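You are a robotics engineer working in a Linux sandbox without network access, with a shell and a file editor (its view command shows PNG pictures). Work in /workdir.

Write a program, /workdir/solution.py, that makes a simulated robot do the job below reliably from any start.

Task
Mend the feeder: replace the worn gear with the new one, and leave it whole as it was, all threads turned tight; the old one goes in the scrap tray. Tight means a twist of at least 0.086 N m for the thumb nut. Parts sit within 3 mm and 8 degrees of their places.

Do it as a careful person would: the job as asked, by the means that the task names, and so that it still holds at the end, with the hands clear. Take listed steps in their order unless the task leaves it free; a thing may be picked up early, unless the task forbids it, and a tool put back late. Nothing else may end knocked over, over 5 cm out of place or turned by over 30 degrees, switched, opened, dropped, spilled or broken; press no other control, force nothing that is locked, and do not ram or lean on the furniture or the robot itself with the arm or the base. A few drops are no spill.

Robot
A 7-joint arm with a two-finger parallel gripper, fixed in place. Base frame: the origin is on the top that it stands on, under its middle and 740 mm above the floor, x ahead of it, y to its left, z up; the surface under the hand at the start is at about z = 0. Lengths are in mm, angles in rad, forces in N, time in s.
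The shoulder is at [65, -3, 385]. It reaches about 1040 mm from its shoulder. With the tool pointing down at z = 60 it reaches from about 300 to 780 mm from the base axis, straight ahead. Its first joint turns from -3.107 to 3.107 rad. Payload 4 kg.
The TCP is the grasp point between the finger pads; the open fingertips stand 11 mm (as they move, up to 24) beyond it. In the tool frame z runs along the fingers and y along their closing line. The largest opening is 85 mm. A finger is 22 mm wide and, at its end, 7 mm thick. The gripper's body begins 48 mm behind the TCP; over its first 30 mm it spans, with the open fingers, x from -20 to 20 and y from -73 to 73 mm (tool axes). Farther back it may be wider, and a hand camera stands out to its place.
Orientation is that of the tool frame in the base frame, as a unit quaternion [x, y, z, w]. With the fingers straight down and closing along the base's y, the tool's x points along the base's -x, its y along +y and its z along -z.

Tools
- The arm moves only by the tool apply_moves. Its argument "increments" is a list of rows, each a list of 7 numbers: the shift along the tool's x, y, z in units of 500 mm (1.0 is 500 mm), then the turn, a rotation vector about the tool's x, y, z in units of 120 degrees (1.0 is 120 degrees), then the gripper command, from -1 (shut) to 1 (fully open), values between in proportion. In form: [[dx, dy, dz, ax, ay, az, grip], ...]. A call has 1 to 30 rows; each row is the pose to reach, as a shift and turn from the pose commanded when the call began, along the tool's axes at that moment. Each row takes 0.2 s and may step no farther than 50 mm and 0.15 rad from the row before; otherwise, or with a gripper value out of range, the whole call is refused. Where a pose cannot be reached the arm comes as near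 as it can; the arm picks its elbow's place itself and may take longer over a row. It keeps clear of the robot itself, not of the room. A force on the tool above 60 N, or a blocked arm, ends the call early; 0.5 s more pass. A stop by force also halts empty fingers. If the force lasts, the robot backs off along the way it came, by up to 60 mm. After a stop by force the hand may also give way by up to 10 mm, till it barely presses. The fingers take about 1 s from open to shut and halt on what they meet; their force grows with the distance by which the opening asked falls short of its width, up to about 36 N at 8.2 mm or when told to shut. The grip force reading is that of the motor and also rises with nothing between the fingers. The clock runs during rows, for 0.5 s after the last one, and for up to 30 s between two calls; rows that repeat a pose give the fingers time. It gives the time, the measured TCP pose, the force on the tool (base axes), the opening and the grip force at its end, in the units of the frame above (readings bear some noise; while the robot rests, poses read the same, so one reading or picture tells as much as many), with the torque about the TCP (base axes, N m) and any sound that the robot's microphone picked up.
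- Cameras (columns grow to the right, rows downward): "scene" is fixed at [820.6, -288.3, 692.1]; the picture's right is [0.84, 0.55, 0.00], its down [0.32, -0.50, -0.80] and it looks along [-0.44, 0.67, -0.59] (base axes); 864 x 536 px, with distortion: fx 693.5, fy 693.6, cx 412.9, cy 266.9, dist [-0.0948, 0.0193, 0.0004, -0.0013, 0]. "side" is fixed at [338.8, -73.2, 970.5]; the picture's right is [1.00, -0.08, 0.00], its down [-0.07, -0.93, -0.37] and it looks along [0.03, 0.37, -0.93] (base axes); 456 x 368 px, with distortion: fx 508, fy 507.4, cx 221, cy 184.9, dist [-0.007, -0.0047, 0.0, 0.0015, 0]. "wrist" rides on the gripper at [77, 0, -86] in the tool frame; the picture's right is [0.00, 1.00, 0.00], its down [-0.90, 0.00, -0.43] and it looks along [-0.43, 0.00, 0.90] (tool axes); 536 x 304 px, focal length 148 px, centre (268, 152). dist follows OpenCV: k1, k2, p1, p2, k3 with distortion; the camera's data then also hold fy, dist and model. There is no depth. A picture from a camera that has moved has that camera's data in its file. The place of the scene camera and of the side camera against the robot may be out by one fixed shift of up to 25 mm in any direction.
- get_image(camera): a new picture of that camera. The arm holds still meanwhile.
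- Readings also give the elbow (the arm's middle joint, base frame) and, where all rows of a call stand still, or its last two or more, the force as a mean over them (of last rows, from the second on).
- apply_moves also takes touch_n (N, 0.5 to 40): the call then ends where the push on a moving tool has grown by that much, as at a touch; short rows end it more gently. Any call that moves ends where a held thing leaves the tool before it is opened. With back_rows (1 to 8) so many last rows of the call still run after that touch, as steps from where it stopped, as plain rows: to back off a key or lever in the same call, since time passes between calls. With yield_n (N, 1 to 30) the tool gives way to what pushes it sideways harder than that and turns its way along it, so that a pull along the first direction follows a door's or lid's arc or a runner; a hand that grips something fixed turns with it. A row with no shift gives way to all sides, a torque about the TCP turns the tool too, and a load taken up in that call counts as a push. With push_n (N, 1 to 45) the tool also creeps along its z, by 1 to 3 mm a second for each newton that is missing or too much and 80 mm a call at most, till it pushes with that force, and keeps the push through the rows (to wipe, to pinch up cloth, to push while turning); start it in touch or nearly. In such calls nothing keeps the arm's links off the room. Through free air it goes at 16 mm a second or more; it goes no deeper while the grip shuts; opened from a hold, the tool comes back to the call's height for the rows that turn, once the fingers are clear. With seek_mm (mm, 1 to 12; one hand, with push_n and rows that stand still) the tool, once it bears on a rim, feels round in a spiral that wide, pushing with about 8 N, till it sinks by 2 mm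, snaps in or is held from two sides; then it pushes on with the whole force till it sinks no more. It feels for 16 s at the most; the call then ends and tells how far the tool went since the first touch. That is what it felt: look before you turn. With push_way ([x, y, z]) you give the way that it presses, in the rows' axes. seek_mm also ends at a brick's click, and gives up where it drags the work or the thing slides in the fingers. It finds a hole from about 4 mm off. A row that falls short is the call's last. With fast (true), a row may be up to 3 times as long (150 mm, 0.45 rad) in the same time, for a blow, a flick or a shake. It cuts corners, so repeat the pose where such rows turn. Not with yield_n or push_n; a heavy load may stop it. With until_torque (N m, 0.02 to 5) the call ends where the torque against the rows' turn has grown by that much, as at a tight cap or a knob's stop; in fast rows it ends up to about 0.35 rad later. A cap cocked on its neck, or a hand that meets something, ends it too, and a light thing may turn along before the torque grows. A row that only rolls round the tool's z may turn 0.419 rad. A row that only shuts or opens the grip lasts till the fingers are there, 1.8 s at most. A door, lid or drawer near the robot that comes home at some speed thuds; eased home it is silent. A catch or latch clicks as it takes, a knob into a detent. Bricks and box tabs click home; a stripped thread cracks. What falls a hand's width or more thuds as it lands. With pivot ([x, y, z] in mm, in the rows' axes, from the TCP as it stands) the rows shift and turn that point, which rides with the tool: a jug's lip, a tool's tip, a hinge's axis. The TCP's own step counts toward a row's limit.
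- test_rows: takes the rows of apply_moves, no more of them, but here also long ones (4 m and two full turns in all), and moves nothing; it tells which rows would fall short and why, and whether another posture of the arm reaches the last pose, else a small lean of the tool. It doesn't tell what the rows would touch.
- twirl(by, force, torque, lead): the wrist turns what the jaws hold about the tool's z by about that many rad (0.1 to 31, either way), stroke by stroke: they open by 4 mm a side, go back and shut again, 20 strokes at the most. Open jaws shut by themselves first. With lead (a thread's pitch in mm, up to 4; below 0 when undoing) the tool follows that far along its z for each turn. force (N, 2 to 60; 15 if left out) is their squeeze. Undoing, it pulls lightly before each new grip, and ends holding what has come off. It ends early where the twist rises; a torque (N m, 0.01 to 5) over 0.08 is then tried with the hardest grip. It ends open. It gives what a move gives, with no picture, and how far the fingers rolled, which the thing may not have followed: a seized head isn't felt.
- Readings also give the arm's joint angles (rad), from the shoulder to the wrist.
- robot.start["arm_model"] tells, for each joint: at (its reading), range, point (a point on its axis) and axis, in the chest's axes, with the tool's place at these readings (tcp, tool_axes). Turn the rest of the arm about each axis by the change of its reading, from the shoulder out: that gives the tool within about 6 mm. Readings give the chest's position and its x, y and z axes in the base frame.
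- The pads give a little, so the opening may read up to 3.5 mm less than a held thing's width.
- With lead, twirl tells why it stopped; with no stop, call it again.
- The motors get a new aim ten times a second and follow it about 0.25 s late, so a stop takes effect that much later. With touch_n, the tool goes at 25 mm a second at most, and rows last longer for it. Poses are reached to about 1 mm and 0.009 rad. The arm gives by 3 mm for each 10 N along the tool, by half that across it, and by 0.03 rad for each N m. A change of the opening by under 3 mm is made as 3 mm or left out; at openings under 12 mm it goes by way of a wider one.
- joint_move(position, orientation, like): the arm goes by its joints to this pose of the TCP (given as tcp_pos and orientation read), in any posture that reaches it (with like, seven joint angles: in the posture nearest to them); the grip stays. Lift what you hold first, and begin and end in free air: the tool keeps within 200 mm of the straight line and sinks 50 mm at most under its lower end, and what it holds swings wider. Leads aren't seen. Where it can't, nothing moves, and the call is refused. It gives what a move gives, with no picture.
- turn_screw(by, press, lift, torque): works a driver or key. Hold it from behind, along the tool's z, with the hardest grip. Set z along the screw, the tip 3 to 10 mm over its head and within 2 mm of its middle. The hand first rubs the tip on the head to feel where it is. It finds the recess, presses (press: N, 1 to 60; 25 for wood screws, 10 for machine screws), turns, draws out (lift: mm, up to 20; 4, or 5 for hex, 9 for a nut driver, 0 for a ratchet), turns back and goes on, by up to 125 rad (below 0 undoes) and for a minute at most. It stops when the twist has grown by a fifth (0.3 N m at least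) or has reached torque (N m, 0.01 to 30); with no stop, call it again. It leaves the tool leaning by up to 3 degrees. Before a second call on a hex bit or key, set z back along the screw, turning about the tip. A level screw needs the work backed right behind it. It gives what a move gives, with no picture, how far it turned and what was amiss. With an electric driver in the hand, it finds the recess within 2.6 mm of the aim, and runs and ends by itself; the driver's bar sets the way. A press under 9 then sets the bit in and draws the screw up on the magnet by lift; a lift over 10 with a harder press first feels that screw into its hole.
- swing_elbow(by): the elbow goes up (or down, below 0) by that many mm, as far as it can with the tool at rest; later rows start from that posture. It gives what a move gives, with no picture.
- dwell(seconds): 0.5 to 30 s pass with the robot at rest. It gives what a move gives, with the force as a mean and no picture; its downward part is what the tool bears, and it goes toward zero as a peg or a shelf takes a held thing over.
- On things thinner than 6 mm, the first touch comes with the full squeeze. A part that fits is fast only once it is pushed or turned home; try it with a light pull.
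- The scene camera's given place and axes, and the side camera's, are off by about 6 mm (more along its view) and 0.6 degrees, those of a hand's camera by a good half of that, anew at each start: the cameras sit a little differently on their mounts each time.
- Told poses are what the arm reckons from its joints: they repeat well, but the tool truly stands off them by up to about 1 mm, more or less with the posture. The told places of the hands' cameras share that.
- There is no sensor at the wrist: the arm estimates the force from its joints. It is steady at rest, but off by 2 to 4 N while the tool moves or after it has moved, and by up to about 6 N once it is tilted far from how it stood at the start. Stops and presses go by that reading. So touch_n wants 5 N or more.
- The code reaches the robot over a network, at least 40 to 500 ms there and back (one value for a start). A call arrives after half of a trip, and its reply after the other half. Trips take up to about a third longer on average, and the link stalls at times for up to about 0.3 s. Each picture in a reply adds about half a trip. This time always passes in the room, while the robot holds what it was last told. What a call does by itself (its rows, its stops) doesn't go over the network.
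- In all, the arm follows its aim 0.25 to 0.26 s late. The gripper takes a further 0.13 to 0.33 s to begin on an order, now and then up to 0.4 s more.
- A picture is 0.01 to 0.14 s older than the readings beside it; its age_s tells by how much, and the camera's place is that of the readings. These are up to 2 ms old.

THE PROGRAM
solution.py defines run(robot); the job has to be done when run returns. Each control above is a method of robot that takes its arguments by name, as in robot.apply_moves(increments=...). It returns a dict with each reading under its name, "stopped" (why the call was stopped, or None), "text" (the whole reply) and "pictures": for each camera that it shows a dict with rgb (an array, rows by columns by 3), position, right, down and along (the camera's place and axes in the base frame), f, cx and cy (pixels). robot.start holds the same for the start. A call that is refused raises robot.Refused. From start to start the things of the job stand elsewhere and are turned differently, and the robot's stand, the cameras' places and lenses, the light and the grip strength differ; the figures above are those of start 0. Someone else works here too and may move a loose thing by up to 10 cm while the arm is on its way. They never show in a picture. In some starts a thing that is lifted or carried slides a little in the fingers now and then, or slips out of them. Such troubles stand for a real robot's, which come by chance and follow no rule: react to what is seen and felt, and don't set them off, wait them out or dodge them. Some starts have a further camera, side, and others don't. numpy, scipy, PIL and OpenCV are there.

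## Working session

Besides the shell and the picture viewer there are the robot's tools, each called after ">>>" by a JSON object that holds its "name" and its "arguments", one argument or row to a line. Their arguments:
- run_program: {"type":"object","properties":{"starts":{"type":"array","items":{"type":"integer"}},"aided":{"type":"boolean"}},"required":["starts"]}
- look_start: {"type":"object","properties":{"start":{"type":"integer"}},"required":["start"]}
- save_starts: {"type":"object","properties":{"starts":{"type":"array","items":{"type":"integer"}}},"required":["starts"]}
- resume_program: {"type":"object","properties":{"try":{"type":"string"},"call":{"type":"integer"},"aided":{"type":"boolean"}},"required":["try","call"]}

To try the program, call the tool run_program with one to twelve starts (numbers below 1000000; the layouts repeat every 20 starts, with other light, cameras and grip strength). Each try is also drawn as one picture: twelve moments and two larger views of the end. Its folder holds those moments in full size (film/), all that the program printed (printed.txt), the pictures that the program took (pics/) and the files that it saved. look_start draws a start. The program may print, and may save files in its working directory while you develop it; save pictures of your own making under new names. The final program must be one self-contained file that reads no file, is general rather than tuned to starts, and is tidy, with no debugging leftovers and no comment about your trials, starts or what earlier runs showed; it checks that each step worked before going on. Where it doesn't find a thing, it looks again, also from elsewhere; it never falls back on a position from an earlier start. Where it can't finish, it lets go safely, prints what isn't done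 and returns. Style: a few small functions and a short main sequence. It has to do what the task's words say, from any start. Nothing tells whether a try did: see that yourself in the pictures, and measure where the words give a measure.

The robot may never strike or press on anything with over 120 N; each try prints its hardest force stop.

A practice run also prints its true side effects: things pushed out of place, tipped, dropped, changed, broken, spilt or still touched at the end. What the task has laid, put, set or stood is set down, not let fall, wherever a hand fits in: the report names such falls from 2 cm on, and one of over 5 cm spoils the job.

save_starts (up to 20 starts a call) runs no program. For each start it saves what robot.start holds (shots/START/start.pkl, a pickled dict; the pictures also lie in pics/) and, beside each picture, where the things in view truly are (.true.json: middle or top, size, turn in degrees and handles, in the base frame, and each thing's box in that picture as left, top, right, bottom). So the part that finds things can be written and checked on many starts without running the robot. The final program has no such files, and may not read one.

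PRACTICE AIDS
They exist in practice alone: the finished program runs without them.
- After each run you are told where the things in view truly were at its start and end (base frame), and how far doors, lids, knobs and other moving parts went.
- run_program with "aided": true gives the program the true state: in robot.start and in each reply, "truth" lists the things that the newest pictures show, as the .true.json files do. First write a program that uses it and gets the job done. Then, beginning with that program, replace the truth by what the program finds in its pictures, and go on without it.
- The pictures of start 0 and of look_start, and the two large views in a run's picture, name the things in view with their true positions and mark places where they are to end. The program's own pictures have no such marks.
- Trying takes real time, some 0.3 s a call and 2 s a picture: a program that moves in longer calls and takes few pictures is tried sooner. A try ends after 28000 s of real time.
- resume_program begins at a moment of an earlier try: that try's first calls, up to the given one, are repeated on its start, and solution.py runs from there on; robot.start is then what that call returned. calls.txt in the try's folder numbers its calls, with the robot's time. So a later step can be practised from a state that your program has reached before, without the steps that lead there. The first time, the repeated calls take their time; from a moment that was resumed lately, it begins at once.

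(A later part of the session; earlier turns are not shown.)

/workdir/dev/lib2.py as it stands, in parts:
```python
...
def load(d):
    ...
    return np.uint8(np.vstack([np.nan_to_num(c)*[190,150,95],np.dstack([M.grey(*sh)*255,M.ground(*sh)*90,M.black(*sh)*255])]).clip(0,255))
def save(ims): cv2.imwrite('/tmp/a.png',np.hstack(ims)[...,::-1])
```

View /workdir/runs/043_start3001/film.png

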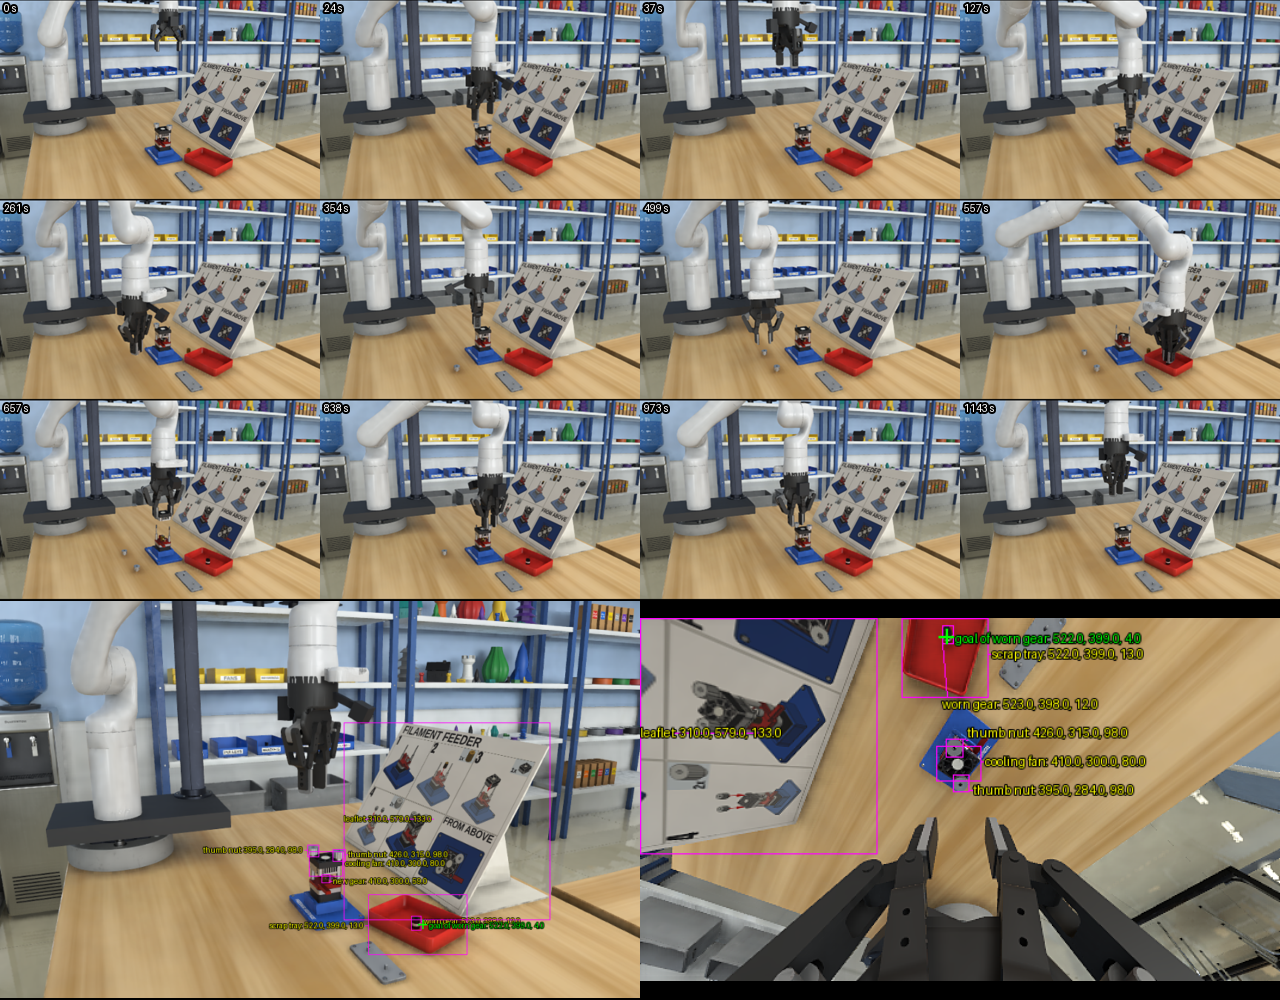

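>>> {"name": "run_program", "arguments": {
  "starts": [3010,3011,3012,3013,3014,3015,3016,3017,3018,3019]
}}

```text
start 3010: the program ran to its end; ended at 1086 s after 193 calls; force stops 0; side effects: none; picture: runs/044_start3010/film.png
truly, at the start (base frame, mm): new gear middle [349.0, -127.0, 8.0], turned -37.0 degrees; cooling fan middle [431.0, -7.0, 81.0], turned -45.0 degrees; thumb nut middle [453.0, -7.0, 98.0], turned -45.0 degrees; thumb nut middle [409.0, -7.0, 98.0], turned -45.0 degrees; worn gear middle [431.0, -7.0, 59.0], turned -45.0 degrees; scrap tray top [640.0, -67.0, 4.0], turned -45.0 degrees; scrap tray middle [640.0, -67.0, 13.0], turned -45.0 degrees
truly, at the end (base frame, mm): new gear middle [431.0, -7.0, 59.0], turned 178.0 degrees; cooling fan middle [431.0, -7.0, 80.0], turned -44.0 degrees; thumb nut middle [453.0, -7.0, 98.0], turned -158.0 degrees; thumb nut middle [409.0, -7.0, 98.0], turned 98.0 degrees; worn gear middle [641.0, -66.0, 12.0], turned 45.0 degrees; scrap tray top [641.0, -67.0, 4.0], turned -45.0 degrees; leaflet middle [482.0, 231.0, 133.0], turned -37.0 degrees; scrap tray middle [641.0, -67.0, 13.0], turned -45.0 degrees
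The feeder is mended.

start 3011: the program ran to its end; ended at 1154 s after 217 calls; force stops 0; side effects: none; picture: runs/044_start3011/film.png
truly, at the start (base frame, mm): new gear middle [704.0, 30.0, 8.0], turned 78.0 degrees; cooling fan middle [510.0, -100.0, 81.0], turned 0.0 degrees; thumb nut middle [525.0, -85.0, 98.0], turned 0.0 degrees; thumb nut middle [494.0, -116.0, 98.0], turned 0.0 degrees; scrap tray top [611.0, -206.0, 4.0], turned -89.0 degrees; leaflet middle [448.0, 119.0, 133.0], turned 2.0 degrees; scrap tray middle [611.0, -206.0, 13.0], turned -89.0 degrees
truly, at the end (base frame, mm): new gear middle [510.0, -100.0, 59.0], turned 58.0 degrees; cooling fan middle [511.0, -100.0, 80.0], turned 0.0 degrees; thumb nut middle [525.0, -85.0, 98.0], turned 171.0 degrees; thumb nut middle [494.0, -116.0, 98.0], turned 55.0 degrees; worn gear middle [611.0, -207.0, 12.0], turned 0.0 degrees; scrap tray top [611.0, -206.0, 4.0], turned -89.0 degrees; scrap tray middle [611.0, -206.0, 13.0], turned -89.0 degrees; leaflet middle [448.0, 119.0, 133.0], turned 2.0 degrees
Again: the new gear is not in the fingers.
The feeder is mended.

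start 3012: the program ran to its end; ended at 1180 s after 198 calls; force stops 0; side effects: none; picture: runs/044_start3012/film.png
truly, at the start (base frame, mm): new gear middle [573.0, -263.0, 8.0], turned -4.0 degrees; cooling fan middle [502.0, -78.0, 81.0], turned -45.0 degrees; thumb nut middle [524.0, -78.0, 98.0], turned -45.0 degrees; thumb nut middle [480.0, -78.0, 98.0], turned -45.0 degrees; scrap tray top [711.0, -138.0, 4.0], turned -45.0 degrees; leaflet middle [570.0, 151.0, 133.0], turned -29.0 degrees; scrap tray middle [711.0, -138.0, 13.0], turned -45.0 degrees
truly, at the end (base frame, mm): new gear middle [502.0, -77.0, 59.0], turned -89.0 degrees; cooling fan middle [502.0, -78.0, 80.0], turned -45.0 degrees; thumb nut middle [524.0, -78.0, 98.0], turned 147.0 degrees; thumb nut middle [480.0, -78.0, 98.0], turned -5.0 degrees; worn gear middle [712.0, -137.0, 12.0], turned 45.0 degrees; scrap tray top [711.0, -138.0, 4.0], turned -45.0 degrees; leaflet middle [570.0, 151.0, 133.0], turned -29.0 degrees; scrap tray middle [711.0, -138.0, 13.0], turned -45.0 degrees
The feeder is mended.

start 3013: the program ran to its end; ended at 1064 s after 200 calls; force stops 0; side effects: none; picture: runs/044_start3013/film.png
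truly, at the start (base frame, mm): new gear middle [406.0, 344.0, 8.0], turned 89.0 degrees; cooling fan middle [410.0, 200.0, 81.0], turned 0.0 degrees; thumb nut middle [426.0, 215.0, 98.0], turned 0.0 degrees; thumb nut middle [395.0, 184.0, 98.0], turned 0.0 degrees; scrap tray top [538.0, 296.0, 4.0], turned -12.0 degrees; leaflet middle [324.0, 471.0, 133.0], turned -1.0 degrees; scrap tray middle [538.0, 296.0, 13.0], turned -12.0 degrees
truly, at the end (base frame, mm): new gear middle [410.0, 200.0, 59.0], turned 180.0 degrees; cooling fan middle [411.0, 200.0, 80.0], turned 0.0 degrees; thumb nut middle [426.0, 215.0, 98.0], turned 173.0 degrees; thumb nut middle [395.0, 184.0, 98.0], turned 158.0 degrees; worn gear middle [538.0, 295.0, 12.0], turned -90.0 degrees; scrap tray top [538.0, 296.0, 4.0], turned -12.0 degrees; scrap tray middle [538.0, 296.0, 13.0], turned -12.0 degrees; leaflet middle [324.0, 471.0, 133.0], turned -1.0 degrees
The feeder is mended.

start 3014: the program ran to its end; ended at 1104 s after 203 calls; force stops 0; side effects: none; picture: runs/044_start3014/film.png
truly, at the start (base frame, mm): new gear middle [207.0, 248.0, 8.0], turned -166.0 degrees; cooling fan middle [310.0, 250.0, 81.0], turned 0.0 degrees; thumb nut middle [326.0, 265.0, 98.0], turned 0.0 degrees; thumb nut middle [295.0, 234.0, 98.0], turned 0.0 degrees; scrap tray top [500.0, 355.0, 4.0], turned 0.0 degrees; leaflet middle [227.0, 525.0, 133.0], turned 1.0 degrees; scrap tray middle [500.0, 355.0, 13.0], turned 0.0 degrees
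truly, at the end (base frame, mm): new gear middle [310.0, 250.0, 59.0], turned 30.0 degrees; cooling fan middle [310.0, 250.0, 80.0], turned -1.0 degrees; thumb nut middle [326.0, 265.0, 98.0], turned -94.0 degrees; thumb nut middle [295.0, 234.0, 98.0], turned 162.0 degrees; worn gear middle [500.0, 355.0, 12.0], turned 75.0 degrees; scrap tray top [500.0, 355.0, 4.0], turned 0.0 degrees; scrap tray middle [500.0, 355.0, 13.0], turned 0.0 degrees; leaflet middle [227.0, 525.0, 133.0], turned 1.0 degrees
The feeder is mended.

start 3015: the program ran to its end; ended at 1091 s after 206 calls; force stops 0; side effects: none; picture: runs/044_start3015/film.png
truly, at the start (base frame, mm): new gear middle [492.0, 353.0, 8.0], turned 31.0 degrees; cooling fan middle [460.0, 250.0, 81.0], turned 0.0 degrees; thumb nut middle [476.0, 265.0, 98.0], turned 0.0 degrees; thumb nut middle [444.0, 234.0, 98.0], turned 0.0 degrees; scrap tray top [650.0, 355.0, 4.0], turned 0.0 degrees
truly, at the end (base frame, mm): new gear middle [460.0, 250.0, 59.0], turned 32.0 degrees; cooling fan middle [460.0, 250.0, 80.0], turned 0.0 degrees; thumb nut middle [475.0, 266.0, 98.0], turned -124.0 degrees; thumb nut middle [444.0, 234.0, 98.0], turned 164.0 degrees; worn gear middle [651.0, 355.0, 12.0], turned 90.0 degrees; scrap tray top [650.0, 355.0, 4.0], turned 0.0 degrees; leaflet middle [341.0, 512.0, 133.0], turned -4.0 degrees; scrap tray middle [650.0, 355.0, 13.0], turned 0.0 degrees
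Again: the first nut is not in the fingers.
The feeder is mended.

start 3016: the program ran to its end; ended at 1140 s after 197 calls; force stops 0; side effects: none; picture: runs/044_start3016/film.png
truly, at the start (base frame, mm): new gear middle [666.0, -166.0, 8.0], turned -27.0 degrees; cooling fan middle [573.0, -148.0, 81.0], turned -45.0 degrees; thumb nut middle [595.0, -148.0, 98.0], turned -45.0 degrees; thumb nut middle [551.0, -148.0, 98.0], turned -45.0 degrees; worn gear middle [573.0, -148.0, 59.0], turned -45.0 degrees; scrap tray top [551.0, -282.0, 4.0], turned 35.0 degrees
truly, at the end (base frame, mm): new gear middle [573.0, -149.0, 59.0], turned 62.0 degrees; cooling fan middle [572.0, -148.0, 80.0], turned -45.0 degrees; thumb nut middle [595.0, -148.0, 98.0], turned -90.0 degrees; thumb nut middle [551.0, -148.0, 98.0], turned 124.0 degrees; worn gear middle [551.0, -282.0, 12.0], turned -45.0 degrees; scrap tray top [551.0, -282.0, 4.0], turned 35.0 degrees; scrap tray middle [551.0, -282.0, 13.0], turned 35.0 degrees; leaflet middle [648.0, 53.0, 133.0], turned -51.0 degrees
The feeder is mended.

start 3017: the program ran to its end; ended at 1135 s after 221 calls; force stops 0; side effects: none; picture: runs/044_start3017/film.png
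truly, at the start (base frame, mm): new gear middle [450.0, 170.0, 8.0], turned 135.0 degrees; cooling fan middle [360.0, 200.0, 81.0], turned 0.0 degrees; thumb nut middle [376.0, 215.0, 98.0], turned 0.0 degrees; thumb nut middle [345.0, 184.0, 98.0], turned 0.0 degrees; scrap tray top [550.0, 305.0, 4.0], turned 0.0 degrees
truly, at the end (base frame, mm): new gear middle [360.0, 200.0, 59.0], turned 149.0 degrees; cooling fan middle [360.0, 200.0, 80.0], turned 0.0 degrees; thumb nut middle [376.0, 215.0, 98.0], turned -47.0 degrees; thumb nut middle [345.0, 184.0, 98.0], turned 168.0 degrees; worn gear middle [552.0, 306.0, 12.0], turned 90.0 degrees; scrap tray top [550.0, 305.0, 4.0], turned 0.0 degrees; leaflet middle [244.0, 395.0, 133.0], turned 10.0 degrees; scrap tray middle [550.0, 305.0, 13.0], turned 0.0 degrees
Again: the first nut has moved.
The feeder is mended.

start 3018: the program ran to its end; ended at 1082 s after 200 calls; force stops 0; side effects: none; picture: runs/044_start3018/film.png
truly, at the start (base frame, mm): new gear middle [291.0, 343.0, 8.0], turned -121.0 degrees; cooling fan middle [460.0, 300.0, 81.0], turned 0.0 degrees; thumb nut middle [476.0, 315.0, 98.0], turned 0.0 degrees; thumb nut middle [445.0, 284.0, 98.0], turned 0.0 degrees; scrap tray top [441.0, 194.0, 4.0], turned 174.0 degrees; leaflet middle [360.0, 503.0, 133.0], turned -1.0 degrees; scrap tray middle [441.0, 194.0, 13.0], turned 174.0 degrees
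truly, at the end (base frame, mm): new gear middle [460.0, 300.0, 59.0], turned -126.0 degrees; cooling fan middle [460.0, 300.0, 80.0], turned -1.0 degrees; thumb nut middle [476.0, 315.0, 98.0], turned 171.0 degrees; thumb nut middle [445.0, 284.0, 98.0], turned -55.0 degrees; worn gear middle [442.0, 195.0, 12.0], turned -90.0 degrees; scrap tray top [441.0, 194.0, 4.0], turned 174.0 degrees; scrap tray middle [441.0, 194.0, 13.0], turned 174.0 degrees; leaflet middle [360.0, 503.0, 133.0], turned -1.0 degrees
The feeder is mended.

start 3019: the program ran to its end; ended at 1163 s after 217 calls; force stops 0; side effects: none; picture: runs/044_start3019/film.png
truly, at the start (base frame, mm): new gear middle [382.0, 281.0, 8.0], turned 146.0 degrees; cooling fan middle [510.0, 300.0, 81.0], turned 0.0 degrees; thumb nut middle [526.0, 315.0, 98.0], turned 0.0 degrees; thumb nut middle [495.0, 284.0, 98.0], turned 0.0 degrees; worn gear middle [510.0, 300.0, 59.0], turned 0.0 degrees; scrap tray top [650.0, 382.0, 4.0], turned 4.0 degrees; leaflet middle [323.0, 544.0, 133.0], turned -7.0 degrees
truly, at the end (base frame, mm): new gear middle [510.0, 300.0, 59.0], turned 43.0 degrees; cooling fan middle [511.0, 300.0, 80.0], turned 0.0 degrees; thumb nut middle [526.0, 315.0, 98.0], turned 178.0 degrees; thumb nut middle [495.0, 284.0, 98.0], turned 121.0 degrees; worn gear middle [645.0, 380.0, 12.0], turned 91.0 degrees; scrap tray top [651.0, 382.0, 4.0], turned 4.0 degrees; scrap tray middle [651.0, 382.0, 13.0], turned 4.0 degrees; leaflet middle [323.0, 544.0, 133.0], turned -7.0 degrees
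Again: the fan has moved.
The feeder is mended.
```

View /workdir/runs/044_start3011/film.png

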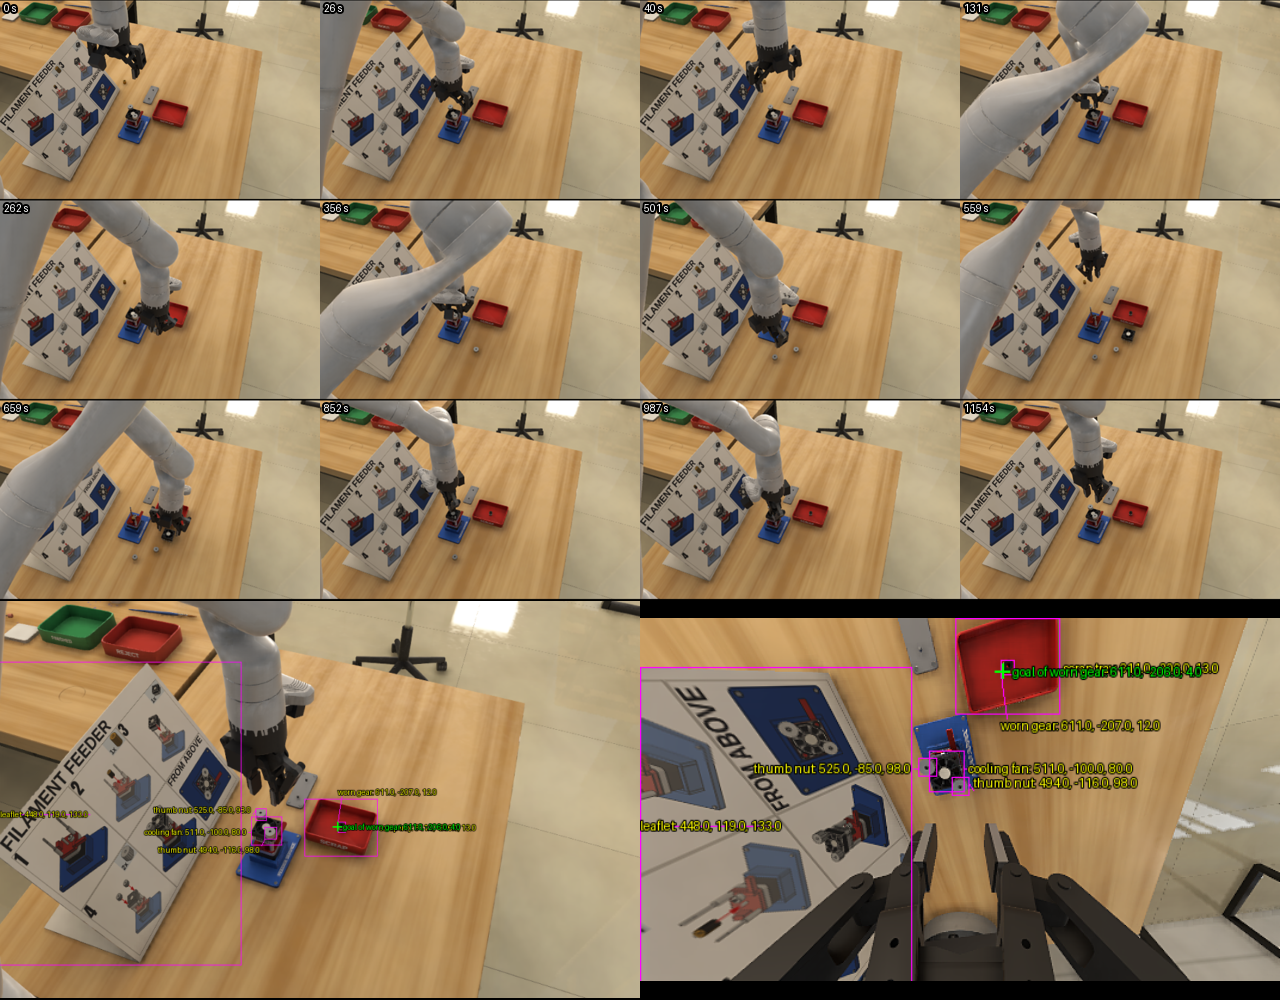

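```bash
cd /workdir; cmp solution.py runs/044_start3019/solution.py && echo "solution.py is the tested file"; python3 - <<'EOF'
import json,glob,numpy as np,cv2
for r,lo,hi in (('044_start3011',108,170),('044_start3015',40,80)):
    print(r)
    for f in sorted(glob.glob(f'runs/{r}/pics/*_wrist.json')):
        if lo<int(f[-14:-11])<hi: print(f[-14:-11],np.round(json.load(open(f))['position']).tolist(),end=' | ')
    print()
ims=[]
for r,lo,hi in (('044_start3011',108,170),('044_start3015',40,80)):
    fs=[f for f in sorted(glob.glob(f'runs/{r}/pics/*_wrist.png')) if lo<int(f[-13:-10])<hi][:8]
    row=[]
    for f in fs:
        im=cv2.imread(f); h,w=im.shape[:2]; im=cv2.resize(im[:h*2//3,w//4:3*w//4],(320,240)); cv2.putText(im,r[-4:]+' '+f[-13:-10],(4,18),0,0.6,(0,255,255),2); row.append(im)
    row+= [np.zeros((240,320,3),np.uint8)]*(8-len(row))
    ims+=[np.hstack(row[:4]),np.hstack(row[4:])]
cv2.imwrite('/tmp/a.png',np.vstack(ims))
EOF
```

```text
solution.py is the tested file
044_start3011
109 [612.0, -207.0, 196.0] | 112 [708.0, 31.0, 195.0] | 117 [782.0, 30.0, 144.0] | 129 [511.0, -100.0, 236.0] | 131 [532.0, -86.0, 236.0] | 134 [562.0, -64.0, 207.0] | 137 [559.0, -68.0, 200.0] | 141 [625.0, -28.0, 154.0] | 160 [511.0, -100.0, 236.0] | 162 [517.0, -230.0, 196.0] | 166 [594.0, -231.0, 140.0] | 
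044_start3015
049 [465.0, 179.0, 165.0] | 057 [396.0, 142.0, 195.0] | 076 [591.0, 178.0, 166.0] | 
```

View /tmp/a.png

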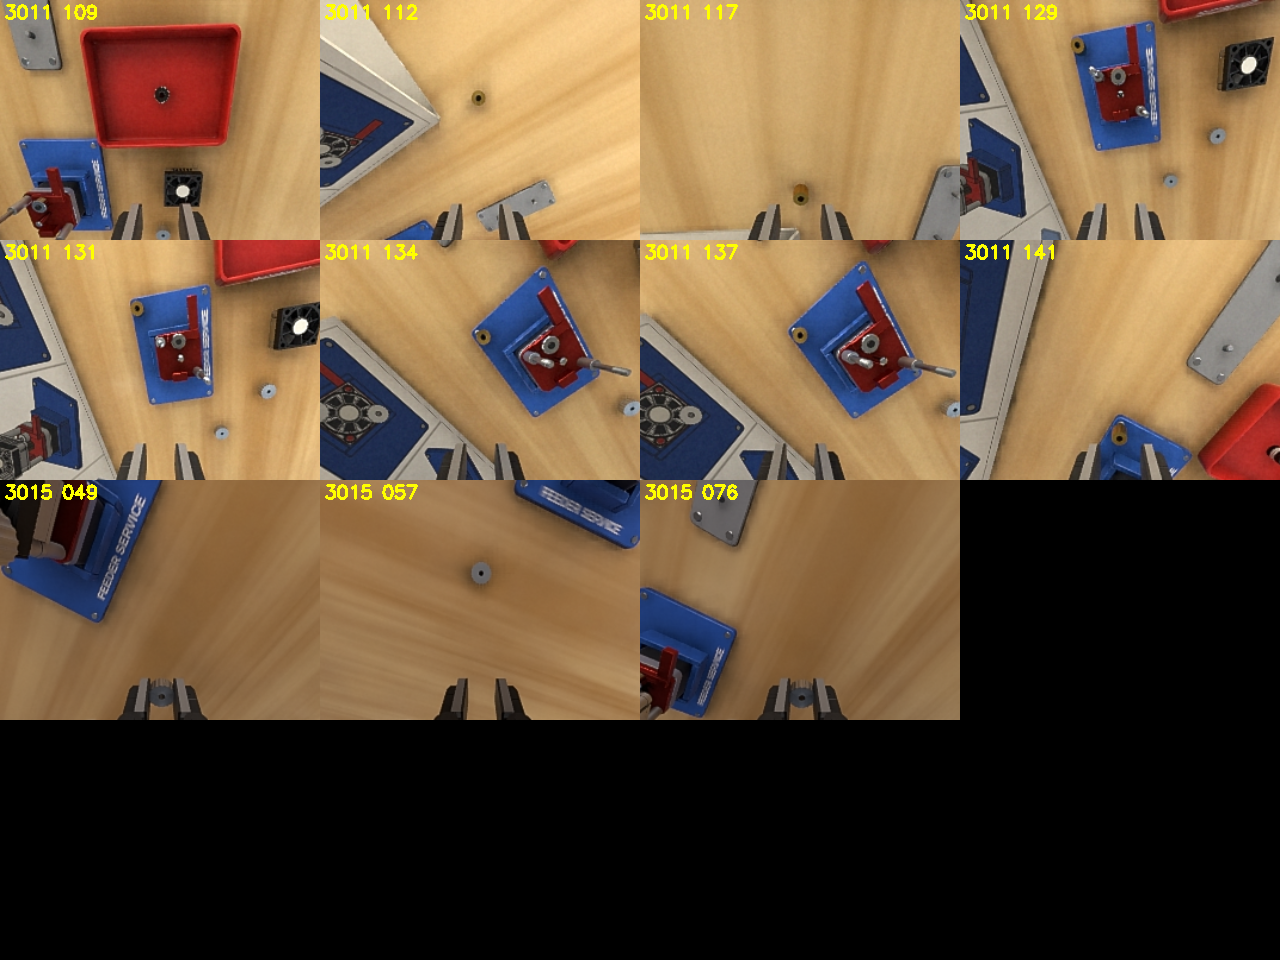

